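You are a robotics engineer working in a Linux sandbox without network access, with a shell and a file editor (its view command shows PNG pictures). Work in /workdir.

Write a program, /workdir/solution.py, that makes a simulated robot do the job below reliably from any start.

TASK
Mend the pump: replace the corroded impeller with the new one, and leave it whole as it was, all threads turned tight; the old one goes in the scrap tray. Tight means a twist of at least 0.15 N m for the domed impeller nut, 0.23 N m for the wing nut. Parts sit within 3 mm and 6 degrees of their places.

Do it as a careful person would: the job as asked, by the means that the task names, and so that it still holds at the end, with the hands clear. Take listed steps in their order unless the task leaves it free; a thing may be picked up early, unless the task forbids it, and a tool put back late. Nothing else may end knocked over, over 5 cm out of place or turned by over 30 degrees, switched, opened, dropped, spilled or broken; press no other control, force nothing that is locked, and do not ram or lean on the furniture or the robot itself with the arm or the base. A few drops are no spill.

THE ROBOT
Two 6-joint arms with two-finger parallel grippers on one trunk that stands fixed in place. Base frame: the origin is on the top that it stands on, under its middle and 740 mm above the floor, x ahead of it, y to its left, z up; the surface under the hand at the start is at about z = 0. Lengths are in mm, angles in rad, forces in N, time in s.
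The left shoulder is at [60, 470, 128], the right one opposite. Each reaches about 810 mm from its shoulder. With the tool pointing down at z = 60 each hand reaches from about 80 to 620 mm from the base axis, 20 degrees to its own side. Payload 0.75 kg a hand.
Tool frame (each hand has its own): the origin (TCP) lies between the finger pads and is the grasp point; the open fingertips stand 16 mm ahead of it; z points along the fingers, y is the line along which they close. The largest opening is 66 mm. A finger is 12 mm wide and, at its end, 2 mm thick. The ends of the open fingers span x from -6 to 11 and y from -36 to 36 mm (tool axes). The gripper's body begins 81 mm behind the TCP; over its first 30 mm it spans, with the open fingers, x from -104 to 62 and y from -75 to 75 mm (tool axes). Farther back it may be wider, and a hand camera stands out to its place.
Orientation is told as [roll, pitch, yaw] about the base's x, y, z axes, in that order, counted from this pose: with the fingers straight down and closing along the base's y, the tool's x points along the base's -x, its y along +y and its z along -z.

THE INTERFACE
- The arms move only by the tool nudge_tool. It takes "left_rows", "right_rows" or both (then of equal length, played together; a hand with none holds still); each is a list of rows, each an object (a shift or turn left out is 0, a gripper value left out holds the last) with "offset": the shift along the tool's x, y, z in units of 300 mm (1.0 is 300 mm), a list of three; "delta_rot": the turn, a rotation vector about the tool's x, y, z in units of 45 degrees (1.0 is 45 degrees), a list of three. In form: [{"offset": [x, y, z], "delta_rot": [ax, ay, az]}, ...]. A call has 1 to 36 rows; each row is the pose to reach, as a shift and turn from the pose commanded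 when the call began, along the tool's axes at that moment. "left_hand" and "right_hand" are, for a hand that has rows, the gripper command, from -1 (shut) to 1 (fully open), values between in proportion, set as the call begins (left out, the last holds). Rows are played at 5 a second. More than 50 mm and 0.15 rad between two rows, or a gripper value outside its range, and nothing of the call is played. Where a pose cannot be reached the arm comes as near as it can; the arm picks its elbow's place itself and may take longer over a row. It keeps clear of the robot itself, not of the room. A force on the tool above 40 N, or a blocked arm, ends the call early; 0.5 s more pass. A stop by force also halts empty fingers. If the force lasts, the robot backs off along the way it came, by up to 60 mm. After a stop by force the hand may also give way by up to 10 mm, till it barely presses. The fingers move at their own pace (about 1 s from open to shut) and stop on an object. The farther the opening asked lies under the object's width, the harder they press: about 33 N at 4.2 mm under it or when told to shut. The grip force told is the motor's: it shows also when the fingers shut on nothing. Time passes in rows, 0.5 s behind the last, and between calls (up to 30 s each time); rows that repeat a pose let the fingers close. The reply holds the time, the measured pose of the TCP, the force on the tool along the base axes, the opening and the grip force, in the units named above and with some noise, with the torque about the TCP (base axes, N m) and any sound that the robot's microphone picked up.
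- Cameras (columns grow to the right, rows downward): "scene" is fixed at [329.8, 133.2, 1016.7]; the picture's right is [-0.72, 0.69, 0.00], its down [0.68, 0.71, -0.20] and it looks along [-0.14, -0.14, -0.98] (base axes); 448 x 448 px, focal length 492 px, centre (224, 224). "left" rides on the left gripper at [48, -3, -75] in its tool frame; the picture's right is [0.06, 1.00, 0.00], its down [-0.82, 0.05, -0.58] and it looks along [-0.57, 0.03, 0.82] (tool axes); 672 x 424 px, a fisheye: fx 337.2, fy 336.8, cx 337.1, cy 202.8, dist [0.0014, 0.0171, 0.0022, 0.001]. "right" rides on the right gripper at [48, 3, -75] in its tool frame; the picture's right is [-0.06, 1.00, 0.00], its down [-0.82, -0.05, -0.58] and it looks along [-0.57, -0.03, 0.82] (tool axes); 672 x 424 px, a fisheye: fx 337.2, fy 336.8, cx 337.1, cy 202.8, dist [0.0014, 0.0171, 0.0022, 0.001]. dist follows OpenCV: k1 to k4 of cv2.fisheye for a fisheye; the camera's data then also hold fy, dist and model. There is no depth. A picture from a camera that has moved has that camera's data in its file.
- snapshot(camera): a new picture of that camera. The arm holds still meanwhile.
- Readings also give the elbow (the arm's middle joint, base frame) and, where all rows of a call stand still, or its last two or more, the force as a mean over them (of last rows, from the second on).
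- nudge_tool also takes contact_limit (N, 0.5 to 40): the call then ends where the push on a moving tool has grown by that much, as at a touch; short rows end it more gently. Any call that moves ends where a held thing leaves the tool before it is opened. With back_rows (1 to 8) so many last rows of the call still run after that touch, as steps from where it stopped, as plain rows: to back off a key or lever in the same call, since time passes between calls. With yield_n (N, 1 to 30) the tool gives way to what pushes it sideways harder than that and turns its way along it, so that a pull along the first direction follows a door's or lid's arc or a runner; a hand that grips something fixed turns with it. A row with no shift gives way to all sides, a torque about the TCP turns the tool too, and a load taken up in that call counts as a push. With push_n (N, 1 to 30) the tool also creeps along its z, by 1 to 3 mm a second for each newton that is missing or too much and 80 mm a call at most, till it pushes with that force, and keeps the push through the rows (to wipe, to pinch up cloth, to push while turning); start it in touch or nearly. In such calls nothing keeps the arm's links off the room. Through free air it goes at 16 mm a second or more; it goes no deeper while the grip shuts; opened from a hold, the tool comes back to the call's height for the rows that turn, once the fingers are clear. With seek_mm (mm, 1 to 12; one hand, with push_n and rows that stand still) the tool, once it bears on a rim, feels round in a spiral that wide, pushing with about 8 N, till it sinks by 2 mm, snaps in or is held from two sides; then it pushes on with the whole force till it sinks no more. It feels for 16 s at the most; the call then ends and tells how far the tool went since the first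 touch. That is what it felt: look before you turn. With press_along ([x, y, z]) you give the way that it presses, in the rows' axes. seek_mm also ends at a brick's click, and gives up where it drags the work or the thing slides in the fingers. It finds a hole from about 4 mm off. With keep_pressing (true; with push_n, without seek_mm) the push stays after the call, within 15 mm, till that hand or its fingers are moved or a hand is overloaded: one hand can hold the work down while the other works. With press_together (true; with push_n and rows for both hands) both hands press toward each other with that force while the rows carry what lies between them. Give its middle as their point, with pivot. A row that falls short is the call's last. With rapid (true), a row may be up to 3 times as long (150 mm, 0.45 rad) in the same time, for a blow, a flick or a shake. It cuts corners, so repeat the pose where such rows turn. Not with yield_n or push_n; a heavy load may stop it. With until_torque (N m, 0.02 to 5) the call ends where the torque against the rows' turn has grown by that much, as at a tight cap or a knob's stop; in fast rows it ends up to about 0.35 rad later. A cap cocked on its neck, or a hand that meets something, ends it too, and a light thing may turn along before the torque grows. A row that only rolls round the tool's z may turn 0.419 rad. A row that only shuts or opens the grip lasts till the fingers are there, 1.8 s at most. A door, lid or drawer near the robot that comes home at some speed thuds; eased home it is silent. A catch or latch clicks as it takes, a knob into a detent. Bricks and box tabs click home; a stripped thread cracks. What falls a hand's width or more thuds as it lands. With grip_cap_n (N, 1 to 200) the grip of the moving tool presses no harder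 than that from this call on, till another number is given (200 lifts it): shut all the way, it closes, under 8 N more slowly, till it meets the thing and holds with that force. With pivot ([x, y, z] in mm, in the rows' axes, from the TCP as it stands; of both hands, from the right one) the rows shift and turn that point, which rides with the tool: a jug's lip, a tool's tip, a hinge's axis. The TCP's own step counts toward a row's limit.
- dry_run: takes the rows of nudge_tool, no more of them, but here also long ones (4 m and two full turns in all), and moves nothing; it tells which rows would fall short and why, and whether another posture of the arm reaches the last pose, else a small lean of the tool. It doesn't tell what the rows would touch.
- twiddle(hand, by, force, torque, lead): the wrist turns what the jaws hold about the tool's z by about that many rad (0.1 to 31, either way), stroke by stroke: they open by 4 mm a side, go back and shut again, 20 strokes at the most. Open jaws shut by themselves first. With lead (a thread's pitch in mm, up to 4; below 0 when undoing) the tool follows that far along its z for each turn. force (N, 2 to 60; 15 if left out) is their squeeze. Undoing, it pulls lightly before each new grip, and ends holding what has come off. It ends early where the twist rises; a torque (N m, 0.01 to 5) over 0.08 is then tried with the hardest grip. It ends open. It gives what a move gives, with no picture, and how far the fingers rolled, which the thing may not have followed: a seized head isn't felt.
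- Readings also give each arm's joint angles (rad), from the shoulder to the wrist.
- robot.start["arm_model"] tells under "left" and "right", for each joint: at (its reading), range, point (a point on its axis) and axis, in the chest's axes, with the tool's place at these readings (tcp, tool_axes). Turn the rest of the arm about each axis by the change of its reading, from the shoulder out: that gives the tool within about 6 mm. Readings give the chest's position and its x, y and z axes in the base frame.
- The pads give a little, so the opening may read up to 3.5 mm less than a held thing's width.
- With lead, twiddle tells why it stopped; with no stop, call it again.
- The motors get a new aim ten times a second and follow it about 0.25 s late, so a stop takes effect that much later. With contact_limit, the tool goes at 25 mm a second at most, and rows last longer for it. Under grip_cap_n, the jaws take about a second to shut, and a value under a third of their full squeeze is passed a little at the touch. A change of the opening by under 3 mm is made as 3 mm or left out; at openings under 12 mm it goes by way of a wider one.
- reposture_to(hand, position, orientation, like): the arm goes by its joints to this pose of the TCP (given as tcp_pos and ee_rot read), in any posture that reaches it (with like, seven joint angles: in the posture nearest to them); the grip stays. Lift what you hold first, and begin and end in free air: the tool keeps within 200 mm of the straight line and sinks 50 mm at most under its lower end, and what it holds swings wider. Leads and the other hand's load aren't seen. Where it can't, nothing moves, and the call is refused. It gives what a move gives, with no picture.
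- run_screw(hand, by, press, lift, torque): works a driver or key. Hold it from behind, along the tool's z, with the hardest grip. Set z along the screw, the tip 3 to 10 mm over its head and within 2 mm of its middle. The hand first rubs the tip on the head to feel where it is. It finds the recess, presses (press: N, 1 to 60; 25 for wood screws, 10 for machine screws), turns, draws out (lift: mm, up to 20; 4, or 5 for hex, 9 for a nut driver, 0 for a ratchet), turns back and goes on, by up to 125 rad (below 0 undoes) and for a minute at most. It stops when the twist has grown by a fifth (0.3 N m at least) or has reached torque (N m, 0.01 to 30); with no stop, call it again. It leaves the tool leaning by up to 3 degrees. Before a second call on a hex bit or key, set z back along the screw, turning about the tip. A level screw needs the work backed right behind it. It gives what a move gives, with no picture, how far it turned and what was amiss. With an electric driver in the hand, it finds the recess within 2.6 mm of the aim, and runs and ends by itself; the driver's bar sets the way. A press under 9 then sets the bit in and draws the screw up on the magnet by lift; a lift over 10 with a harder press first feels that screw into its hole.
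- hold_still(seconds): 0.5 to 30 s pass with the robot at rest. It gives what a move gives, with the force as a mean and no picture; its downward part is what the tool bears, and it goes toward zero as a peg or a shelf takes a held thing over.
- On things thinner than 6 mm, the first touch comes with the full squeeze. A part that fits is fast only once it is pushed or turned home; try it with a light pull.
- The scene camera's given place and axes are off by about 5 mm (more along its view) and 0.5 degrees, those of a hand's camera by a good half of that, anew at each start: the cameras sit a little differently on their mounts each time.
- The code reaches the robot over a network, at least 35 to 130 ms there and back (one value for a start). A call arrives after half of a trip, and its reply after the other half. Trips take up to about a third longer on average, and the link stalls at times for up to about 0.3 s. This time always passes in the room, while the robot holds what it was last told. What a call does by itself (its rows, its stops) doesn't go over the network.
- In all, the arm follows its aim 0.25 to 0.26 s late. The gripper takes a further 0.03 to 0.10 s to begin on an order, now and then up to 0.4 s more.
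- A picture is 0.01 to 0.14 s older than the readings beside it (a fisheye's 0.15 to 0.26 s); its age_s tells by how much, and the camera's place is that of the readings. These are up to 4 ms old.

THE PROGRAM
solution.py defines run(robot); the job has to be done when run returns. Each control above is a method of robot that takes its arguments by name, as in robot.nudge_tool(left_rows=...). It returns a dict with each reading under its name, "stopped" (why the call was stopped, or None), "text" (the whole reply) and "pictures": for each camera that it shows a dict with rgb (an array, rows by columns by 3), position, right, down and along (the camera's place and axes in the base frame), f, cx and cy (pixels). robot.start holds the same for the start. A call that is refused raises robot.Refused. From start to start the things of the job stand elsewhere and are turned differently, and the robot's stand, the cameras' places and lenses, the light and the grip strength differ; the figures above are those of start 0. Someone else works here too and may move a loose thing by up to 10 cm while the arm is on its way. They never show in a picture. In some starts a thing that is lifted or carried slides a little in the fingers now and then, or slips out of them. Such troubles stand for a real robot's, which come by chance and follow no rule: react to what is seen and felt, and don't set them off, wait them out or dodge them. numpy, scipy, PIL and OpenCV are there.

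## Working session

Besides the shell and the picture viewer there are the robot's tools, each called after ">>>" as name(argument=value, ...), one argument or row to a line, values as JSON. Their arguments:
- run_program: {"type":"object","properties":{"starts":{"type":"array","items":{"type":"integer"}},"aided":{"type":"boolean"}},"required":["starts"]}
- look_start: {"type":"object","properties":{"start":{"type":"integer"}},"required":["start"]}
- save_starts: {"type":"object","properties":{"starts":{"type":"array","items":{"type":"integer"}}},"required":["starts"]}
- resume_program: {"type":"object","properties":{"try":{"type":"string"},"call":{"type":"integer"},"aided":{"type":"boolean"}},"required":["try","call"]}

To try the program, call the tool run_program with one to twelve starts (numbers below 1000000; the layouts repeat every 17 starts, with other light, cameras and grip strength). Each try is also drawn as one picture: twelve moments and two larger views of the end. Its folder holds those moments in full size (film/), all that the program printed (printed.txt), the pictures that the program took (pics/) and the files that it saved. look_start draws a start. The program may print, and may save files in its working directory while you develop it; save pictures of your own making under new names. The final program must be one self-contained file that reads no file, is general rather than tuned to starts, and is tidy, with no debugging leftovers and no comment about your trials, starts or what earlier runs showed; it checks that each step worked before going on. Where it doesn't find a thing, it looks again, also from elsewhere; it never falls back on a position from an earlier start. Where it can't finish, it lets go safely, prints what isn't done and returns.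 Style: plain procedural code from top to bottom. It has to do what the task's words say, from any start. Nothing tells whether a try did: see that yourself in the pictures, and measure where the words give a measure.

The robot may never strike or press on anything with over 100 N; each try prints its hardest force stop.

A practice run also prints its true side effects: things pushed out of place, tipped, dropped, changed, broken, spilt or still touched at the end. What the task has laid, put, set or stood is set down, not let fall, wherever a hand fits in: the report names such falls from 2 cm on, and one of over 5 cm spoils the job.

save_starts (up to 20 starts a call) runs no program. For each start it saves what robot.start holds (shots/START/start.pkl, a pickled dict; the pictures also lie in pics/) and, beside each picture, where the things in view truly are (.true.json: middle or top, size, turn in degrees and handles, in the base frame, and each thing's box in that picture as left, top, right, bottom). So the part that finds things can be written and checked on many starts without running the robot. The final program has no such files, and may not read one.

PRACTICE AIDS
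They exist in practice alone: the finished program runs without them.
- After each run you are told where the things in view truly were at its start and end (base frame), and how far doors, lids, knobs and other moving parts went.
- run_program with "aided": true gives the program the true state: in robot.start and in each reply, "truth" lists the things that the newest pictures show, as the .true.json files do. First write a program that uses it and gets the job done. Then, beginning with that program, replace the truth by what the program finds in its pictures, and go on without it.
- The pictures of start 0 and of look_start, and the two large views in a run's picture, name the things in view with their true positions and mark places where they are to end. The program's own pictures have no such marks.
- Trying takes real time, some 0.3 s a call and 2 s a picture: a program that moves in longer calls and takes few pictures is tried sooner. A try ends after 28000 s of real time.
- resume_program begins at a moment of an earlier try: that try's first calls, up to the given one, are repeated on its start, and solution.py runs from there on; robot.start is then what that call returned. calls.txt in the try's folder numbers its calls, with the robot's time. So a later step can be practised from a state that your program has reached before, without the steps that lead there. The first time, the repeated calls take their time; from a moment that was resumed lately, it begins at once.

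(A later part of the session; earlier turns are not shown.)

```bash
cd /workdir; ls dev | head -100; ls runs | tail -20
```

```text
ba.py
ba1.py
ba2.py
ba3.py
ba4.py
ba5.py
base.py
build.sh
core.py
core_025.py
core_026.py
core_029.py
core_032.py
core_034.py
core_036.py
core_039.py
core_ctx3.py
dbg.py
dbg_ctx3.py
e1.py
e2.py
e3.py
e4.py
fing.py
fing2.py
fit1.py
fit2.py
fit3.py
lg.sh
main.py
main_025.py
main_026.py
main_029.py
main_032.py
main_034.py
main_036.py
main_039.py
mont.py
o2.py
off.py
plain_040.py
prog.py
s1.py
s10.py
s11.py
s12.py
s13.py
s14.py
s15.py
s16.py
s17.py
s18.py
s19.py
s2.py
s20.py
s21.py
s22.py
s23.py
s3.py
s4.py
s5.py
s6.py
s7.py
s8.py
s9.py
startpics.pkl
vf.py
vg.py
vis.py
x1.py
x10.py
x11.py
x12.py
x13.py
x14.py
x15.py
x2.py
x20.py
x21.py
x22.py
x23.py
x3.py
x30.py
x4.py
x5.py
x6.py
x7.py
x8.py
x9.py
xd.py
xdrop.py
xe.py
xlib.py
040_start107
040_start108
040_start109
040_start110
040_start111
040_start112
042_start102
046_start104
046_start200
046_start201
046_start202
046_start203
046_start205
046_start207
046_start213
046_start221
046_start229
046_start238
046_start254
047_start221
```

```bash
cd /workdir/dev; sed -n 1,420p main.py
```

```text
KEYED_BORE = shape([KEYWAY, BORE], middle=(0, 0, 20))
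TRAY = shape([loop(corners(-75, 75, -65, 65), z, 18) for z in (0, 32)] + [loop(corners(-72, 72, -62, 62), z, 18) for z in (4, 32)],
             [prism(corners(*c), 0, 32) for c in ((-75, 75, -65, -62), (-75, 75, 62, 65), (-75, -72, -65, 65), (72, 75, -65, 65))]
             + [prism(corners(-75, 75, -65, 65), -3, 4)], middle=(0, 0, 16))
MARK = np.array([(x, y, 29.8) for x in (-1, 0, 1) for y in (-40, -37, -34)])
PITCH = 1.25
THREAD = 12 * PI
STUD_TOP = 138.0
PAD = 13.5


def bulk(*posts):
    """Points on the flanks and tops of upright posts (x, y, radius, height), to keep clear of."""
    rings = []
    for x, y, r, top in posts:
        rings += [((x, y), r, z) for z in np.linspace(0, top, int(top / 15) + 2)] + [((x, y), s, top) for s in np.arange(r, 0, -12)]
    return np.vstack([arc(c, r, z, int(r / 1.6) + 4)[:, :3] for c, r, z in rings])


def grid(x0, x1, y0, y1, step=10):
    x, y = np.mgrid[x0:x1:step, y0:y1:step]
    return np.dstack([x, y, 0 * x]).astype(float)


MOTOR_BULK = np.vstack([bulk((0, 0, 46, 97), (0, -48, 21, 73), *[(*c, 7, 12) for c in BOLTS]), lozenge(96)[::3, :3], lozenge(85)[::3, :3],
                        grid(-66, 67, -61, 62, 11).reshape(-1, 3) + [0, 0, 6]]
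                       + [line((x, 0, 96), (x, 0, STUD_TOP + 3), 8)[:, :3] for x in (-STUD - 4, 0, STUD + 4)])


def grasp(pinch, ahead=0.0, yaw=0.0, tilt=0.0, deep=0.0):
    """The tool's pose in the frame of a part that it pinches so high above its foot, so far ahead along the tool's x and so much deeper than its pads."""
    return frame([0, 0, pinch], rot([0, 0, yaw]) @ DOWN @ rot([0, tilt, 0])) @ frame([-ahead, 0, deep - PAD])


def holds(pinch, ahead, width, yaws, tilts, cost=0.0, deep=0.0):
    return [SimpleNamespace(T=grasp(pinch, ahead, yaw, tilt, deep), width=width, leeway=2.5, cost=cost + abs(tilt)) for yaw in yaws for tilt in tilts]


def list_things():
    """What is known of each thing: `rests` are the ways it can lie, `tips` the leans from which it rocks upright,
    `period` is the turn after which it looks alike and `faint` the least score of a good fit."""
    def thing(name, seat=None, mounted=True, rests=(frame(),), tips=(0.2,), faint=0.45, **kind):
        return SimpleNamespace(name=name, seat=seat, mounted=mounted, rests=rests, tips=tips, faint=faint,
                               T=None, hand=None, held=None, lost=False, left=0.0, turn=0.0, **kind)
    any_way, along, across, rolls = np.arange(24) * PI / 12, (0, PI), (-PI / 2, PI / 2), (0, -0.2, 0.2, -0.38, 0.38)
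    slight, steep, all_round = (0, -0.2, 0.2, -0.36, 0.36), (-0.5, 0.5, -0.65, 0.65, -0.76, 0.76, -0.89), np.arange(-21, 21) * 0.15
    wing = dict(shape=WING_NUT, colour='brass', area=330, bulk=bulk((0, 0, 17, 22)), room=42, period=PI, threaded=True, pinch=5.5, width=15.7, opening=42,
                holds=holds(5.5, 0, 15.7, along, [0]) + holds(7, 3, 15.7, along, all_round, 3)
                + holds(16, 3, 33, np.add.outer(across, rolls).ravel(), all_round, 5, 2.6) + holds(15, 3, 33, across, all_round, 7, -1),
                rests=[frame(R=rot([a, 0, 0]) @ rot([0, 0, b])) for a, b in [(0, 0)] + [(PI / 2, b) for b in rolls] + [(2.1, 0), (PI, 0)]], tips=(0.15, 0.3, 0.45))
    impeller = dict(shape=IMPELLER, area=2200, bulk=bulk((0, 0, 28, 10), (0, 0, 11, 20)), room=48, period=PI / 3, threaded=False, pinch=17.0, opening=42,
                    holds=holds(17, 3, 22.3, any_way, slight + steep) + holds(5, 3, 55, any_way[::2], PI + np.array(slight + steep), 3),
                    rests=[frame(), frame(R=DOWN)])
    S.wings = [thing('wing nut', (x, 0, 127), **wing) for x, _ in STUDS]
    S.casing = thing('casing', (0, 0, 96), shape=CASING, colour='blue', area=8000, room=82, period=PI, threaded=False,
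                     bulk=bulk((0, 0, 44, 29), (0, 0, 18, 57), (0, 55, 12, 25), *[(*c, 12, 31) for c in STUDS]), pinch=37.5, opening=55,
                     holds=holds(37.5, 2.5, 35.3, across, slight[:3]) + holds(37.5, 2.5, 35.3, along, slight[:3], 0.5) + holds(44, 3, 35.3, any_way[::2], slight + steep, 3))
    S.dome = thing('domed nut', (0, 0, 127), shape=DOMED_NUT, colour='steel', area=380, bulk=bulk((0, 0, 10, 19)), room=42, period=0.1,
                   threaded=True, pinch=6.3, width=18.6, opening=35, faint=0.38, tips=(0.15, 0.3, 0.45),
                   holds=holds(6.3, 0, 18.6, any_way, [0]) + holds(7.5, 3, 18.6, any_way[::2], all_round, 3, 1.0),
                   rests=[frame(R=rot([a, 0, 0])) for a in (0, PI / 2, PI)])
    S.old = thing('corroded impeller', (0, 0, 107), colour='green', faint=0.33, **impeller)
    S.new = thing('new impeller', (0, 0, 107), False, colour='brass', faint=0.4, tips=(0.3, 0.7, 1.0, 1.15, 1.27), **impeller)
    S.tray = thing('scrap tray', None, False, shape=TRAY, colour='red', area=17000, room=110, period=PI,
                   bulk=np.vstack([TRAY.edges[:, :3], bulk((0, 0, 50, 4))]))
    S.things = [*S.wings, S.casing, S.dome, S.old, S.new, S.tray]
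    S.clutter, S.wood, S.main = np.zeros((0, 3)), {}, None


def load(hand):
    return next((part for part in S.things if part.hand == hand), None)


def seat(part, above=0.0):
    return pump_pose() @ frame(np.add(part.seat, [0, 0, above]))


def off_axis(p):
    return norm(p[:2] - pump_pose()[:2, 3])


def where(part):
    """A thing's pose: in a hand, on the pump (a nut has `left` radians to go to its seat) or where it was last seen."""
    if part.hand:
        return tool(part.hand) @ part.held
    return swung(seat(part, np.clip(part.left, 0, THREAD) * PITCH / (2 * PI)), part.turn) if part.mounted else part.T


def pump_shape():
    """The pump as it now stands."""
    pieces = [(MOTOR, frame())]
    if S.casing.mounted:
        pieces += [(CASING, frame(S.casing.seat))] + [(WING_HUB, inv(pump_pose()) @ where(nut)) for nut in S.wings if nut.mounted]
    else:
        pieces += [(FLANGE, frame())] + [(SHAFT, frame())] * (not S.old.mounted and not S.new.mounted)
    return joined(*pieces)


# ---------------------------------------------------------------- seeing

def look_up(pic, image, P):
    """The image's values where the picture shows the points P, and which of them it shows."""
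    C = apply(inv(pic.pose), P)
    uv = project(pic, C)
    shown = in_picture(pic, uv) & (C[:, 2] > 0) & ~hidden(C, np.zeros(3), pic.blocks)
    u, v = np.where(shown[:, None], uv, 0).round().astype(int).T
    return image[v, u], shown


def tints(pic):
    """Red over green, green over blue, and brightness, as logarithms."""
    if pic.tints is None:
        red, green, blue = cv2.split(np.log(cv2.GaussianBlur(pic.rgb.astype(np.float32), (0, 0), 1.2) + 6))
        pic.tints = np.dstack([red - green, green - blue, green])
    return pic.tints


def learn_wood(pics):
    """The bench's tint in each camera, from which all colours are counted."""
    for camera in {pic.hand for pic in pics}:
        samples = [look_up(pic, tints(pic), grid(40, 280, -380, 380).reshape(-1, 3)) for pic in pics if pic.hand == camera]
        S.wood[camera] = np.median(np.vstack([values[shown] for values, shown in samples]), 0)


def coloured(pic, colour):
    red, yellow, light = cv2.split(tints(pic) - S.wood[pic.hand])
    masks = {'blue': red + yellow < -0.6, 'red': (red > 0.1) & (red - yellow > 0.3), 'brass': (yellow > 0.22) & (red < 0.35) | (pic.rgb[..., 0] > 250),
             'green': (red < -0.16) & (yellow > -0.2), 'grey': (red + yellow < -0.14) & (red + yellow > -0.6)}
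    masks['steel'] = masks['grey'] & (light > -0.55)
    return (masks[colour] if colour in masks else ~np.any([*masks.values(), light < -1.4], 0)).astype(np.uint8)


def blobs(pic, colour, area, z):
    """Where patches of this colour and of about this area lie, if they are at the height z."""
    mask = coloured(pic, colour)
    v, u = np.mgrid[0:mask.shape[0]:4, 0:mask.shape[1]:4]
    ground = apply(inv(pic.pose), on_level(pic, np.c_[u.ravel(), v.ravel()] + 1.5, 0))
    mask = mask * cv2.resize(np.uint8(~hidden(ground, np.zeros(3), pic.blocks).reshape(u.shape)), mask.shape[::-1], interpolation=cv2.INTER_NEAREST)
    _, _, stats, middles = cv2.connectedComponentsWithStats(cv2.morphologyEx(mask, cv2.MORPH_CLOSE, np.ones((3, 3))))
    P = on_level(pic, middles, z)
    size = stats[:, 4] * (norm(P - pic.pose[:3, 3], axis=1) / pic.f[0]) ** 2 / area
    return P[(size > 0.3) & (size < 2.2) & (stats[:, 4] > 40) & (np.abs(P[:, 0] - 150) < 400) & (np.abs(P[:, 1]) < 560)]


def fit_near(pic, thing, poses, reach, spread, tries=4):
    """The best fit of a shape near any of these poses, with its own pose in the base frame."""
    fit = search(pic, [inv(pic.pose) @ T for T in poses], thing, reach, spread, tries)
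    fit.pose = pic.pose @ fit.T
    return fit


def middle(thing):
    return apply(where(thing), thing.shape.middle)


def settled(T, thing):
    """The pose T, tipped about the thing's middle into the way that it lies on a flat top, unless it leans on something."""
    if thing is S.dome and abs(T[2, 2]) < 0.98:
        T = T @ upright([0, 0, 0], np.arctan2(-T[2, 0], T[2, 1]))
    ups = [a * rest[2, :3] for rest in thing.rests for a in ([1, 1, 1], [-1, -1, 1])]
    tip = np.cross(max(ups, key=lambda up: up @ T[2, :3]), T[2, :3])
    return T @ twist(np.r_[0, 0, 0, tip], thing.shape.middle) if norm(tip) < 0.12 or in_the_open(thing, T) else T


def in_the_open(thing, T):
    """Whether a thing at T has nothing near it to lean on."""
    return not S.main or cKDTree(obstacles(thing)[:, :2]).query(apply(T, thing.bulk)[:, :2])[0].min() > 8


def lying_at(thing, p, step):
    """All ways in which a thing can lie with its middle at the point p."""
    poses = [swung(rest, a) for rest in thing.rests for a in np.arange(0, thing.period if abs(rest[2, 2]) > 0.9 else 2 * PI, step)]
    return [frame(p - apply(T, thing.shape.middle)) @ T for T in poses]


def see_pump(pic, hints=()):
    """Fit the pump in a hand's picture and learn from it how that arm and the pump stand to each other."""
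    own, blocks = 14 * HANDS.index(pic.hand), pic.blocks
    S.P[own:own + 8, own:own + 8] += 6e-4 ** 2 * np.eye(8)
    thing, slack = pump_shape(), np.array([0.5, 0.5, 0.4, 0.003, 0.003, 0.003])
    expect = lambda x: inv(camera_pose(pic, x)) @ pump_pose(x)
    T, H = foresee(expect, thing.middle)
    spread = H @ S.P @ H.T + np.diag(np.square(2 * slack))
    doubt = np.sqrt(np.diag(spread))
    reach = int(np.clip(3 * doubt[:3].max() * pic.f[0] / norm(apply(T, thing.middle)), 12, 70))
    draws = S.dice.multivariate_normal(np.zeros(6), spread, int(np.clip(2000 * doubt[3:].max() - 20, 0, 90)))
    fit = search(pic, [T, *hints] + [T @ twist(x, thing.middle) for x in draws], thing, reach, spread, 2 + len(draws) // 10)
    miss = untwist(inv(T) @ fit.T, thing.middle)
    if fit.score < 0.45 + 0.001 * len(draws) or fit.count < 60 or miss @ np.linalg.solve(spread, miss) > 40:
        return False
    learn(expect, fit, thing.middle, slack)
    place_camera(pic)
    pic.blocks = blocks
    return True


def marked_side(pics, T):
    """The casing's pose T or its half turn, whichever has the yellow mark in the right place."""
    yellow = []
    poses = T, T @ upright([0, 0, 0], PI)
    for pose in poses:
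        samples = [look_up(pic, tints(pic)[..., 1], apply(pose, MARK)) for pic in pics]
        yellow.append(max([values[shown].mean() for values, shown in samples if shown.any()], default=-0.1))
    return poses[np.argmax(yellow)]


def keyed_side(pic, T):
    """Of the six poses in which the impeller's vanes look alike, the one that puts the keyway where the picture has it."""
    poses = [T @ upright([0, 0, 0], k * PI / 3) for k in range(6 if lean(T) < 0.7 else 1)]
    scores = [refine(pic, inv(pic.pose) @ pose, KEYED_BORE, [0.2] * 3 + [0.005] * 3, (1, 1)).score for pose in poses]
    return poses[np.argmax(scores)] if max(scores) > scores[0] + 0.1 else T


def fit_pump_at(pic, p):
    """The best fit of the pump near the point p, with the camera's own place and tilt still in doubt."""
    thing, spread = pump_shape(), [15, 15, 15, 0.1, 0.1, 0.1]
    fit = fit_near(pic, thing, [upright([*p[:2], 0], a) for a in np.arange(0, PI, 0.2)], 30, spread)
    for size in (1, 0.6, 0.4):
        draws = S.dice.normal(0, size, (40, 6)) * [0, 0, 18, 0.07, 0.07, 0.05]
        poses = [fit.pose @ upright([0, 0, 0], k * PI) @ twist(x, thing.middle) for k, x in enumerate(draws)]
        fit = max(fit, fit_near(pic, thing, poses, 16, spread, 5), key=lambda f: f.merit)
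    return fit


def find_pump(pics):
    """Find the pump in the hands' pictures; whether both hands have seen it."""
    fits = sorted(((fit_pump_at(pic, p), pic) for pic in pics for p in blobs(pic, 'blue', 10000, 105)), key=lambda f: -f[0].merit)
    if not fits or fits[0][0].score < 0.48:
        return False
    S.x[28:31] = *apply(fits[0][0].pose, [0, 0, 110])[:2], heading(fits[0][0].pose)
    seen = [pic for fit, pic in fits if see_pump(pic, [fit.T @ upright([0, 0, 0], PI * round((heading(fit.pose) - S.x[30]) / PI))])]
    for pic in pics:
        place_camera(pic)
    S.x[30] = heading(marked_side(seen, seat(S.casing)))
    return {pic.hand for pic in seen} == set(HANDS)


def shows(pic, colour, P):
    """The share of the points P that have this colour, of those that the picture shows; and those that have not."""
    has, shown = look_up(pic, coloured(pic, colour), P)
    return (has[shown].sum() + 1) / (shown.sum() + 1), P[shown & (has == 0)]


def contrast(pic, thing, T):
    """How much more of the thing's colour the picture has inside its outline at T than in a ring round it."""
    centre = apply(T, thing.shape.middle)
    spokes = apply(T, thing.shape.edges[::3, :3]) - centre
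    ring = arc(O, 1.25 * norm(spokes, axis=1).max(), 0, 30)[:, :3] @ np.linalg.svd([centre - pic.pose[:3, 3]])[2][::-1]
    return shows(pic, thing.colour, centre + 0.7 * spokes)[0] - shows(pic, thing.colour, centre + ring)[0]


def without_others(pic, thing):
    """The picture with the other known things of this colour blocked out."""
    view = SimpleNamespace(**vars(pic))
    for other in S.things:
        if other is not thing and other.colour == thing.colour and not other.lost and not other.hand and where(other) is not None:
            fit = fit_near(pic, other.shape, [where(other)], 15, [4, 4, 3, 0.02, 0.02, 0.1], 1)
            T, margin = (fit.T, 1.0) if fit.score > other.faint and fit.count > 90 else (inv(pic.pose) @ where(other), 4.0)
            view.blocks = view.blocks + [solid(apply(T, other.shape.edges[::3, :3]), margin)]
    return view


def fit_loose(pic, thing, poses, reach, shift, any_lean):
    """Fit a loose thing near these poses, leaving out what the pump hides; with `any_lean`, however it may lean on its neighbours."""
    view = SimpleNamespace(**vars(pic))
    if off_axis(poses[0][:3, 3]) > 12:
        view.blocks = pic.blocks + moved_solids(inv(pic.pose) @ pump_pose(), pump_shape().solids)
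    fit = fit_near(view, thing.shape, poses, reach, [shift, shift, 3, 0.025, 0.025, 0.1], 3 + 2 * len(thing.rests))
    for size in (0.25, 0.5, 0.25, 0.12) if any_lean and not in_the_open(thing, fit.pose) else ():
        draws = S.dice.normal(0, 1, (max(80, len(poses)), 6)) * [2, 2, 4, size, size, size]
        poses = [poses[k % len(poses)] @ twist(x, thing.shape.middle) for k, x in enumerate(draws)]
        other = fit_near(view, thing.shape, poses, reach, [5, 5, 5, 0.2, 0.2, 0.2], 10)
        fit = other if other.merit > fit.merit + 2 else fit
        poses = [fit.pose]
    fit.score += min(0.3 * (contrast(view, thing, fit.pose) - 0.6), 0.08)
    fit.merit = (fit.score - 0.25) * fit.count
    return fit


def find(thing, pics, ruled_out=(), near=None, within=np.inf):
    """Find a thing on the bench or on top of the pump by its colour and outline, so far at most from the point `near`."""
    barred = cKDTree(np.vstack([S.clutter[S.clutter[:, 2] > 90], S.robot_bulk[S.robot_bulk[:, 2] < 40]])[:, :2])
    best, most = None, -np.inf
    for pic in pics:
        pic = without_others(pic, thing)
        for top in (0,) if thing.T is None else (0, 100, 112, 126):
            for p in blobs(pic, thing.colour, thing.area, top + thing.shape.middle[2]):
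                away = 0 if near is None else norm(p[:2] - near[:2])
                possible = off_axis(p) < 70 if top else off_axis(p) > thing.room and barred.query(p[:2])[0] > 9
                if possible and away < within and sum(norm(p - q) < 20 for q in ruled_out) < 2:
                    fit = fit_loose(pic, thing, lying_at(thing, p, 0.22), int(0.3 * thing.room), 8, False)
                    if fit.score > thing.faint - 0.08 and fit.count > 40 and fit.merit - 0.05 * away > most:
                        best, most = fit, fit.merit - 0.05 * away
    if best:
        thing.T = settled(best.pose, thing)
    return best is not None


def see_loose(pic, thing, wide=False):
    """Fit a thing near where it is thought to lie; with `wide`, whichever way it lies."""
    pic = without_others(pic, thing)
    fit = fit_loose(pic, thing, [thing.T], 24, 4, False)
    if wide:
        other = fit_loose(pic, thing, lying_at(thing, middle(thing), 0.18), 40, 4, True)
        fit = other if other.merit > fit.merit + 5 or fit.score < thing.faint else fit
    if fit.score < thing.faint or fit.count < 50:
        return False
    thing.T = settled(keyed_side(pic, fit.pose) if thing is S.new else fit.pose, thing)
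    if wide and thing is S.casing:
        thing.T = marked_side([pic], thing.T)
    return True


def look(hand):
    """A picture from a hand, which also shows anew how its load sits in the fingers."""
    pic, part = snapshot(hand), load(hand)
    if part:
        slides = [twist(np.array([0, 0, dz, 0, a, 0]), np.array([3, 0, PAD])) for dz in (0, 4) for a in (-0.3, -0.12, 0, 0.12, 0.3)]
        fits = [fit_near(pic, part.shape, [pic.tool @ part.held], 12, [2, 2, 2, 0.02, 0.02, 0.06], 2),
                fit_near(pic, part.shape, [pic.tool @ slide @ part.held for slide in slides], 30, [4, 4, 4, 0.1, 0.1, 0.1], 5)]
        for fit in sorted(fits, key=lambda f: -f.merit - 8 * (f is fits[0])):
            held = inv(pic.tool) @ fit.pose
            if fit.score > part.faint and abs(held[1, 2]) < 0.1 and abs(apply(held, [0, 0, part.pinch])[1]) < 2.5:
                part.held = inv(pic.tool) @ keyed_side(pic, fit.pose) if part is S.new else held
                break
        pic.blocks += moved_solids(inv(pic.mount) @ part.held, part.shape.solids)
    return pic


# ---------------------------------------------------------------- room to move

def shoulder(hand):
    return apply(S.chest, S.arms[hand].points[1])


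def bearing(hand, p):
    d = p[:2] - shoulder(hand)[:2]
    return np.arctan2(d[1], d[0])


def posture(hand, T):
    """How much of the arm's length a pose of the tool takes, and how far it bends the wrist."""
    arm = S.arms[hand]
    upper, fore = norm(arm.points[2] - arm.points[1]), norm(arm.points[4] - arm.points[2])
    d = apply(T @ inv(arm.tool), arm.points[4]) - shoulder(hand)
    slope = np.arcsin(d[2] / norm(d)) - np.arccos(np.clip((fore ** 2 + d @ d - upper ** 2) / (2 * fore * norm(d)), -1, 1))
    return norm(d) / (upper + fore), np.arccos(np.r_[d[:2] / norm(d[:2]) * np.cos(slope), np.sin(slope)] @ T[:3, 2])


def robot_bulk():
    """The trunk's foot and leaning mast, and the feet of the arms."""
    mast = [arc((-15 - 0.322 * (z - 137), 0), 22, z, 12)[:, :3] for z in range(137, 480, 15)]
    feet = [(*shoulder(hand)[:2], r, top) for hand in HANDS for r, top in ((105, 30), (60, 170))]
    return np.vstack([bulk((0, 0, 45, 110), (-5, 0, 30, 140), *feet), *mast])


def map_bench(pics):
    """Note what else stands on the bench: where no picture shows it bare. The wider a thing's foot, the taller it is taken to be."""
    cells = grid(-300, 560, -520, 521)
    taken = np.ones(cells.shape[:2], bool)
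    for pic in pics:
        bare, shown = look_up(pic, cv2.erode(coloured(pic, 'bare'), np.ones((5, 5))), cells.reshape(-1, 3))
        taken &= ~(shown & (bare > 0)).reshape(taken.shape)
    S.clutter = np.zeros((0, 3))
    taken &= cKDTree(obstacles()[:, :2]).query(cells[..., :2])[0] > 22
    taken = cv2.morphologyEx(cv2.morphologyEx(np.uint8(taken), cv2.MORPH_OPEN, np.ones((3, 3))), cv2.MORPH_CLOSE, np.ones((7, 7)))
    cells[..., 2] = np.minimum(15 + 19 * cv2.distanceTransform(taken, cv2.DIST_L2, 3), 270)
    S.clutter = cells[taken > 0]


def obstacles(*leave_out, pump=True):
    placed = [apply(where(thing), thing.bulk) for thing in S.things
              if thing not in leave_out and not thing.hand and not thing.lost and (pump or not thing.mounted)]
    return np.vstack([S.robot_bulk, S.clutter, *placed] + ([apply(pump_pose(), MOTOR_BULK)] if pump else []))


def hand_boxes(opening, between):
    """The hand as boxes (x, y either way and z, each from and to); the fingers leave a gap of `between`."""
    side, inner = opening / 2, max(between / 2, 0)
    return np.array([[-4.5, 10.3, inner, side + 6, 8, 16.3], [-8.5, 12.5, inner, side + 10.5, -3, 8], [-17, 18, inner, side + 20, -28, -3],
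                     [-24, 21, 0, side + 31, -78, -28], [-30, 32, 0, 76, -100, -78],
                     [-118, -30, 0, 28, -140, -88], [32, 64, 0, 10, -100, -70], [-35, 35, 0, 35, -230, -100]])


def distances(T, opening, points, between=0.0):
    """How far the nearer points are from the hand at the pose T."""
    x0, x1, y0, y1, z0, z1 = hand_boxes(opening, between).T[..., None]
    x, y, z = apply(inv(T), points[norm(points[:, :2] - T[:2, 3], axis=1) < 220]).T
    return np.sqrt((x - np.clip(x, x0, x1)) ** 2 + (abs(y) - np.clip(abs(y), y0, y1)) ** 2 + (z - np.clip(z, z0, z1)) ** 2).min(0)


def clearance(T, opening, points, between=0.0):
    """The room round the hand at the pose T, with the bench counted in, which the fingertips may all but touch."""
    x0, x1, _, y1, _, z1 = np.vstack([hand_boxes(opening, 0)[3:], [-1.3, 8.5, 0, opening / 2, 0, 16.3]]).T
    lowest = T[2, 3] + np.minimum(x0 * T[2, 0], x1 * T[2, 0]) - y1 * abs(T[2, 1]) + z1 * T[2, 2]
    return min(distances(T, opening, points, between).min(initial=30), lowest[:-1].min(), 30 * (lowest[-1] > 0.5))


def tall_clutter():
    """The cells of clutter that may belong to something tall."""
    tall = S.clutter[S.clutter[:, 2] > 90, :2]
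    return S.clutter[cKDTree(tall).query(S.clutter[:, :2])[0] < 60] if len(tall) else S.clutter[:0]


def level(part=None):
    """The height at which the TCP passes over the pump with this part."""
    return (168 if S.casing.mounted else 160) + PAD + (part.pinch if part else 5)


def upward_wrist(T):
    """Whether the fingers point down, more or less, and close about level."""
    return T[2, 2] < -0.37 and abs(T[2, 1]) < 0.4


def unease(hand, T, opening, points, walls):
    """How badly a pose suits a hand that comes down and in along its fingers; infinite where it cannot be taken."""
    if not upward_wrist(T):
        return np.inf
    out = backed(T, 50)
    high = at_height(out, max(level(), out[2, 3])) if T[2, 2] < -0.9 else raised(out, 35)
```

```bash
cd /workdir/dev; sed -n 420,800p main.py
```

```text
    high = at_height(out, max(level(), out[2, 3])) if T[2, 2] < -0.9 else raised(out, 35)
    reach, bend = np.array([posture(hand, pose) for pose in (T, high)]).T
    wound = abs(wrap(heading(T) - bearing(hand, T[:3, 3])))
    if reach.max() > 0.975 or wound > 2.75 or bend.max() > 2.12 or bend.min() < 0.3:
        return np.inf
    room = min(clearance(pose, opening, points, opening - 26) for pose in (T, backed(T, 12), backed(T, 25), out, raised(out, 45)))
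    crowding = np.count_nonzero(distances(T, opening, walls * [1, 1, 0] + [0, 0, T[2, 3] + 95]) < 15)
    strain = 20 * max(reach.max() - 0.88, 0) + 3 * max(0.7 - bend.min(), 0) + 0.1 * wound + 4 * (1 + T[2, 2]) + 5 * abs(T[2, 1])
    return np.inf if room < 2 else 0.003 * (30 - room) ** 2 + 12 / room + 0.05 * crowding + strain


def home(hand):
    return downward(shoulder(hand) * [1, 0.85, 0] + [250, 0, 320])


def within_reach(hand, T):
    start = home(hand)
    q = solve_arm(hand, start, S.arms[hand].at)
    return q is not None and route(hand, T, 60, start, q) is not None


def clear_way(hand, path, points):
    """Whether the hand and its load keep clear of the points along a path."""
    part, tree = load(hand), cKDTree(points)
    poses = [true_pose(hand, q, S.x)[0] for q in path]
    return all(clearance(T, 66, points) > 5 and (not part or tree.query(apply(T @ part.held, part.bulk))[0].min() > 10) for T in poses)


def round_pump(part, inner, outer):
    """Stops for a load between a pose over the pump and one beside it. It crosses the pump's edge between the studs
    and on the side away from the trunk, where the bench is open, and goes round from there."""
    pump = pump_pose() @ upright([0, 0, 0], PI * (inv(pump_pose())[1, 3] > 0))
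    p, q = ((inv(pump) @ T @ part.held)[:2, 3] for T in (inner, outer))
    first, last = np.clip(np.arctan2(*(p + 0.1 * q)), -0.7, 0.7), np.arctan2(*q)
    angles, r = np.linspace(first, last, int(abs(last - first) / 0.8) + 2)[:-1], 85 + 0.7 * part.room
    return [frame(pump[:3, :2] @ (r * np.array([np.sin(a), np.cos(a)]) - p)) @ inner for a in angles[:int(abs(last - first) > 0.05) * 9]]


def ways(hand, start, goal):
    """Ways up, across and down to the goal, each as the stops before it; the lower and safer ones come first."""
    part = load(hand)
    top = level(part)
    lifted = lambda T, z: at_height(T, max(T[2, 3], z))
    inner, outer = sorted((start, goal), key=lambda T: off_axis(T[:3, 3]))
    if part and off_axis(inner[:3, 3]) < 75 < off_axis(outer[:3, 3]):
        for z in (max(top - 90, outer[2, 3]), top):
            stops = [lifted(inner, top)] + [at_height(T, z if k else top) for k, T in enumerate(round_pump(part, inner, outer))] + [lifted(outer, z)]
            yield stops if inner is start else stops[::-1]
    low = [(z, 0) for z in (top - 105, top - 70) if max(start[2, 3], goal[2, 3]) < z + 25]
    for z, outward in low + [(top, 0), (top, 40), (top + 35, 0), (top + 35, 80), (top + 70, 0)]:
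        up, over = lifted(start, z), lifted(goal, z)
        yield [up] + [frame((up[:3, 3] + over[:3, 3]) / 2 + [outward, 0, 0], up[:3, :3])] * bool(outward) + [over]


def way_to(hand, goal):
    """A path to the goal that keeps clear of everything; None if there is none."""
    start = tool(hand)
    miss = gap(start, goal)
    if (norm(miss[:2]) < 20 or norm(miss[:3]) < 45) and norm(miss[3:]) < 0.2:
        path = route(hand, goal, 15)
        return path and path + path[-1:] * (len(path) > 1)
    points = obstacles() if S.main else S.robot_bulk
    for stops in ways(hand, start, goal):
        path, at = [S.arms[hand].q], start
        for stop in stops + [goal]:
            leg = route(hand, stop, 35, at, path[-1])
            if leg is None or stop is not stops[0] and stop is not goal and not clear_way(hand, leg[:-1], points):
                break
            path, at = path + (leg + leg[-1:]) * bool(norm(gap(at, stop)) > 1e-6), stop
        else:
            return path[1:]
    return None


def travel(hand, goal, opening=None):
    """Go to the goal by a clear way; the other hand makes way first."""
    other = HANDS[1 - HANDS.index(hand)]
    if S.main and norm(tool(other)[:3, 3] - home(other)[:3, 3]) > 40 and norm(goal[:3, 3] - home(hand)[:3, 3]) > 1:
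        travel(other, home(other))
    path = way_to(hand, goal)
    if not path:
        raise Mishap(f'the {hand} hand finds no clear way to {goal[:3, 3].round()}')
    play(hand, path + path[-1:], opening=None if load(hand) else opening)


def free_spot(part, hands):
    """A piece of bare bench near the pump and away from the edges, in reach of these hands, with room for the part and the gripper.
    The best places are kept for the casing and the domed nut while these have still to come off."""
    points = obstacles(part)
    for first in (S.casing, S.dome) if S.old.mounted else ():
        if first is part:
            break
        if first.mounted:
            points = np.vstack([points, bulk((*free_spot(first, [S.main])[:2], first.room - 20, 30))])
    ground = ConvexHull(np.vstack([S.robot_bulk[S.robot_bulk[:, 2] < 1], apply(pump_pose(), MOTOR_BULK), apply(S.tray.T, S.tray.bulk)])[:, :2])
    cells = grid(-100, 450, -450, 451).reshape(-1, 3)
    overhang = (cells[:, :2] @ ground.equations[:, :2].T + ground.equations[:, 2]).max(1) + 0.6 * part.room
    spare = cKDTree(points[:, :2]).query(cells[:, :2])[0] - part.room
    head_room = cKDTree(np.vstack([points[points[:, 2] > 80], tall_clutter()])[:, :2]).query(cells[:, :2])[0]
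    reach = np.array([norm(cells[:, :2] - shoulder(hand)[:2], axis=1) for hand in hands])
    cost = (norm(cells - pump_pose()[:3, 3], axis=1) / 100 + np.maximum(20 - spare, 0) / 20 + np.maximum(130 - head_room, 0) / 15
            + np.maximum(reach.max(0) - 450, 0) / 30 + np.maximum(220 - reach.min(0), 0) / 30
            + np.maximum(overhang, 0) / 60 + np.maximum(60 - cells[:, 0], 0) / 30)
    cost[(spare < 0) | (head_room < 88) | (reach.max(0) > 525) | (overhang > 100)] = np.inf
    if not np.isfinite(cost).any():
        raise Failed(f'there is no room to set the {part.name} down')
    return cells[cost.argmin()]


# ---------------------------------------------------------------- looking for things

def look_round(hand, p, z, back=0.0):
    """Pictures four ways round from above the point p, as far as the hand can get there."""
    yaws = bearing(hand, np.array(p)) + np.array([-0.75, -0.25, 0.25, 0.75]) * PI
    if wrap(heading(tool(hand)) - bearing(hand, tool(hand)[:3, 3])) > 0:
        yaws = yaws[::-1]
    for yaw in yaws:
        T = downward([*p[:2], z], yaw) @ frame([back, 0, 0])
        if way_to(hand, T):
            travel(hand, T, 66)
            yield look(hand)


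def views(p):
    """Pictures of the bench round the point p from ever more places."""
    hands = sorted(HANDS, key=lambda hand: norm(shoulder(hand)[:2] - p[:2]))
    yield from look_round(hands[0], p, 225, 30)
    for hand in hands:
        yield from look_round(hand, shoulder(hand) * [1, 0.5, 0] + [90, 0, 0], 320)
    yield snapshot('scene')


def inspect(part):
    """Look at a part from close by, to see exactly how it lies."""
    points, walls, p = obstacles(part), tall_clutter(), middle(part)
    screen = moved_solids(pump_pose(), pump_shape().solids) if off_axis(p) > 12 else []
    options = []
    for away, tilt in ((58, 0), (58, 0.5), (58, -0.5), (110, 0), (110, 0.5), (110, -0.5), (170, 0)):
        for hand in HANDS:
            for yaw in np.arange(12) * PI / 6:
                T = backed(downward(p, yaw) @ frame(R=rot([0, tilt, 0])), away)
                cost = unease(hand, T, part.opening, points, walls) + posture(hand, T)[0] + away / 25 + S.dice.random()
                cost += abs(tilt) + 0.3 * abs(wrap(yaw - heading(tool(hand))))
                if np.isfinite(cost):
                    options.append((cost + 20 * hidden(apply(part.T, part.bulk), (T @ S.arms[hand].mount)[:3, 3], screen).mean(), hand, T))
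    for _, hand, T in sorted(options, key=lambda option: option[0])[:12]:
        if within_reach(hand, T) and way_to(hand, T):
            travel(hand, T, part.opening)
            return see_loose(look(hand), part, wide=True)
    return False


def back_on_pump(pic, part):
    """Whether a part that was let go has come to rest on its stud or shaft."""
    heights = (0, 7.7) if part.threaded else (0,)
    turns = np.arange(0, part.period, 0.25) if part.threaded else (0,)
    fit = fit_near(pic, part.shape, [swung(seat(part, z), a) for z in heights for a in turns], 8, [1, 1, 3, 0.02, 0.02, 0.1])
    off = apply(inv(seat(part)) @ fit.pose, [0, 0, 0])
    if fit.score < part.faint + 0.03 or norm(off[:2]) > 2.5 or off[2] > heights[-1] + 6:
        return False
    part.mounted, part.left = True, max(off[2], 0) * 2 * PI / PITCH * part.threaded
    part.turn = (heading(fit.pose) - heading(seat(part))) * part.threaded
    return True


def hunt(thing):
    """Find a thing that is not where it was thought to be."""
    thing.lost, ruled_out = True, []
    p = pump_pose()[:3, 3] if thing.T is None else middle(thing)
    near_seat = thing.seat is not None and norm(seat(thing)[:2, 3] - p[:2]) < 15
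    for count, pic in enumerate(views(p)):
        if pic.hand and near_seat and see_pump(pic) and back_on_pump(pic, thing):
            break
        if find(thing, [pic], ruled_out, p, 200 if count < 4 else np.inf):
            ruled_out.append(middle(thing))
            if thing is S.tray or inspect(thing):
                break
    else:
        raise Failed(f'the {thing.name} is nowhere to be seen')
    thing.lost = False


def survey():
    """Calibrate the cameras, find the pump, the tray and the new impeller, and map the bench."""
    S.robot_bulk = robot_bulk()
    for hand in HANDS:
        travel(hand, home(hand))
    pics = [snapshot('scene')]
    for place in ([90, 0, 0], [190, 0, 0]):
        for hand in HANDS:
            for pic in look_round(hand, shoulder(hand) * [1, 0.5, 0] + place, 320):
                S.calibrated[hand] = S.calibrated[hand] or calibrate_mount(pic)
                place_camera(pic)
                pics.append(pic)
            travel(hand, home(hand))
        learn_wood(pics)
        if all(S.calibrated.values()) and find_pump(pics[1:]):
            break
    else:
        raise Failed('the pump was not found')
    S.main = min(HANDS, key=lambda hand: norm(shoulder(hand) - pump_pose()[:3, 3]))
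    for thing in (S.tray, S.new):
        thing.lost = not find(thing, pics)
    map_bench(pics)
    if S.tray.lost:
        hunt(S.tray)
    if S.new.lost or not inspect(S.new):
        hunt(S.new)


# ---------------------------------------------------------------- picking and placing

def over_seat(part, T):
    return norm(T[:2, 3] - seat(part)[:2, 3]) < 5


def underside(part, T):
    return apply(T, part.bulk if part is S.casing else part.shape.edges[:, :3])[:, 2].min()


def surroundings(part, T):
    """What the hand has to keep clear of when the part is at T."""
    points = obstacles(part, pump=not over_seat(part, T))
    return points[points[:, 2] > underside(part, T) + 2]


def askew(part, held):
    """Whether a part sits in the fingers so that it cannot be fitted: too steeply, or a nut off the wrist's axis."""
    if part.threaded:
        return held[2, 2] > -np.cos(0.08) or abs(held[0, 3]) > 2.9 or held[2, 3] > PAD + part.pinch + 4
    return held[2, 2] > -np.cos(0.45)


def spread_for(part, width):
    return min(66, max(part.opening, width + 14))


def targets(part, held, spot):
    """Poses for a part that sits so in the fingers, each with its cost. With no spot, they are on its seat.
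    On a spot, upright is best, then a lean from which it rocks upright, then any other way that it can lie."""
    yaws = np.arange(12) * PI / 6
    if spot is None:
        return [] if askew(part, held) else [(0, swung(seat(part), yaw)) for yaw in (yaws if part.threaded else [0])]
    out = []
    for rest in part.rests:
        for tip in {0.0} | {side * tip for tip in (part.tips if rest is part.rests[0] else part.tips[:2]) for side in (-1, 1)}:
            T = rest @ frame(R=rot(tip * held[1, :3]))
            T[:3, 3] -= [*apply(T, part.shape.middle)[:2], underside(part, T)]
            if upward_wrist(T @ inv(held)):
                out += [(25 * (1 - rest[2, 2]) + 8 * abs(tip), upright(spot, yaw) @ T) for yaw in yaws]
    return sorted(out, key=lambda target: target[0])


def best_target(part, hand, held, width, spot, turned_from, limit=np.inf):
    """Of the part's targets, the one that suits the hand best, with its cost; None if none costs less than the limit."""
    points, walls, best = surroundings(part, seat(part) if spot is None else frame(spot)), tall_clutter(), None
    for cost, T in targets(part, held, spot):
        pose = T @ inv(held)
        if cost < limit:
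            cost += unease(hand, pose, spread_for(part, width), points, walls) + 0.1 * abs(wrap(heading(pose) - turned_from))
            if cost < limit and within_reach(hand, pose) and within_reach(hand, backed(pose, 55)):
                limit, best = cost, T
    return best, limit


def rough_holds(part, T):
    """Holds that take a nut by its middle however it lies, only to get it into the open."""
    out = []
    for yaw in np.arange(24) * PI / 12:
        P = apply(upright([0, 0, 0], -yaw) @ T, part.shape.edges[:, :3])
        centre = upright([0, 0, 0], yaw) @ frame([P[:, 0].mean(), (P[:, 1].min() + P[:, 1].max()) / 2, P[:, 2].min()])
        out += [SimpleNamespace(T=inv(T) @ centre @ grasp(7.5, 3, 0, tilt), width=np.ptp(P[:, 1]), leeway=30, cost=10 + S.dice.random())
                for tilt in np.arange(-5, 7) * 0.15]
    return out


def plan(part, hand, spot, rough=False):
    """The hold that best suits the part both where it is and at its target, with its cost; None if there is none."""
    source, walls = where(part), tall_clutter()
    if abs(underside(part, source)) < 4:
        source = raised(source, -underside(part, source))
    points = surroundings(part, source)
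    ways = [(unease(hand, source @ hold.T, spread_for(part, hold.width), points, walls) + hold.cost, hold)
            for hold in (rough_holds(part, source) if rough else part.holds) if spot is not None or not askew(part, inv(hold.T))]
    best, least = None, np.inf
    for cost, hold in sorted(ways, key=lambda way: way[0]):
        pose = source @ hold.T
        if cost < least:
            target, more = best_target(part, hand, inv(hold.T), hold.width, spot, heading(pose), least - cost)
            if target is not None and within_reach(hand, pose) and within_reach(hand, backed(pose, 55)):
                best, least = hold, cost + more
    return best, least


def target_now(part, spot):
    """The best target for the part as it is now held."""
    return best_target(part, part.hand, part.held, S.now[part.hand + '_width'], spot, heading(tool(part.hand)))[0]


def shut_on(hand, width, under=2.5, over=2.5):
    found = relax(hand, 5, opening=0)[hand + '_width']
    if not max(width - under, 6) < found < width + over:
        raise Mishap(f'the fingers closed to {found} mm instead of {width}')


def take_over(part, hand, T):
    """Note that the hand now carries the part, which stands at T."""
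    part.hand, part.held, part.mounted, part.lost = hand, inv(tool(hand)) @ T, False, False
    weigh_anew(hand, part)
    look(hand)


def weigh_anew(hand, part):
    """A load changes how far the arm droops and sags."""
    change = 0.008 if part is S.casing else 0.003
    S.arms[hand].doubt[1:5, 0, 0] += change ** 2
    own = 14 * HANDS.index(hand) + 6
    S.P[own:own + 2, own:own + 2] += (change / 4) ** 2 * np.eye(2)


def take(part, hand, hold):
    """Pick a part up or pull it off the pump."""
    for away in (34 if part.mounted else 50, 16):
        T = where(part)
        travel(hand, backed(T @ hold.T, away), spread_for(part, hold.width))
        pic = look(hand)
        if part.mounted:
            see_pump(pic)
        elif not see_loose(pic, part, wide=part.threaded and away > 16):
            part.lost = True
            raise Mishap(f'the {part.name} is not where it was')
        if norm(gap(T, where(part))[3:]) > 0.5:
            raise Mishap(f'the {part.name} lies otherwise than it seemed')
    T = where(part)
    move(hand, T @ hold.T, 6)
    trim(hand, T @ hold.T, 1.0)
    part.lost = not part.mounted
    shut_on(hand, hold.width, hold.leeway)
    take_over(part, hand, T)
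    start = tool(hand)
    if over_seat(part, T):
        move(hand, raised(start, 50 if part is S.casing else 36), 4, free=False)
    else:
        move(hand, raised(backed(start, 40), 5), 12)
    if tool(hand)[2, 3] < start[2, 3] + (38 if part is S.casing else 20):
        raise Mishap('it does not come away')


def urge(hand, start, step):
    """Send the hand up or down by a step, and farther while it neither moves nor feels a force; whether it has moved."""
    z = tool(hand)[2, 3]
    for share in (1, 1.6, 2.2):
        force = move(hand, at_height(start, z + share * step), 2.5, free=False)[hand + '_wrist_force'][2]
        if (tool(hand)[2, 3] - z) / step > 0.33:
            return True
        if force * np.sign(step) < -6.5:
            break
    return False


def press(hand, step):
    """Lower the hand in short steps, so that it never presses hard, until it goes no farther."""
    start = tool(hand)
    for _ in range(14):
        if not urge(hand, start, -step):
            return


def release(part):
    """Let go of a part that stands on something, and draw back."""
    hand = part.hand
    relax(hand, 2)
    part.T, part.hand = settled(where(part), part), None
    relax(hand, 4, opening=spread_for(part, S.now[hand + '_width']))
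    weigh_anew(hand, part)
    move(hand, backed(tool(hand), 32), 10)


def hover(part, T, above):
    held = part.held
    travel(part.hand, raised(T, above) @ inv(held))
```

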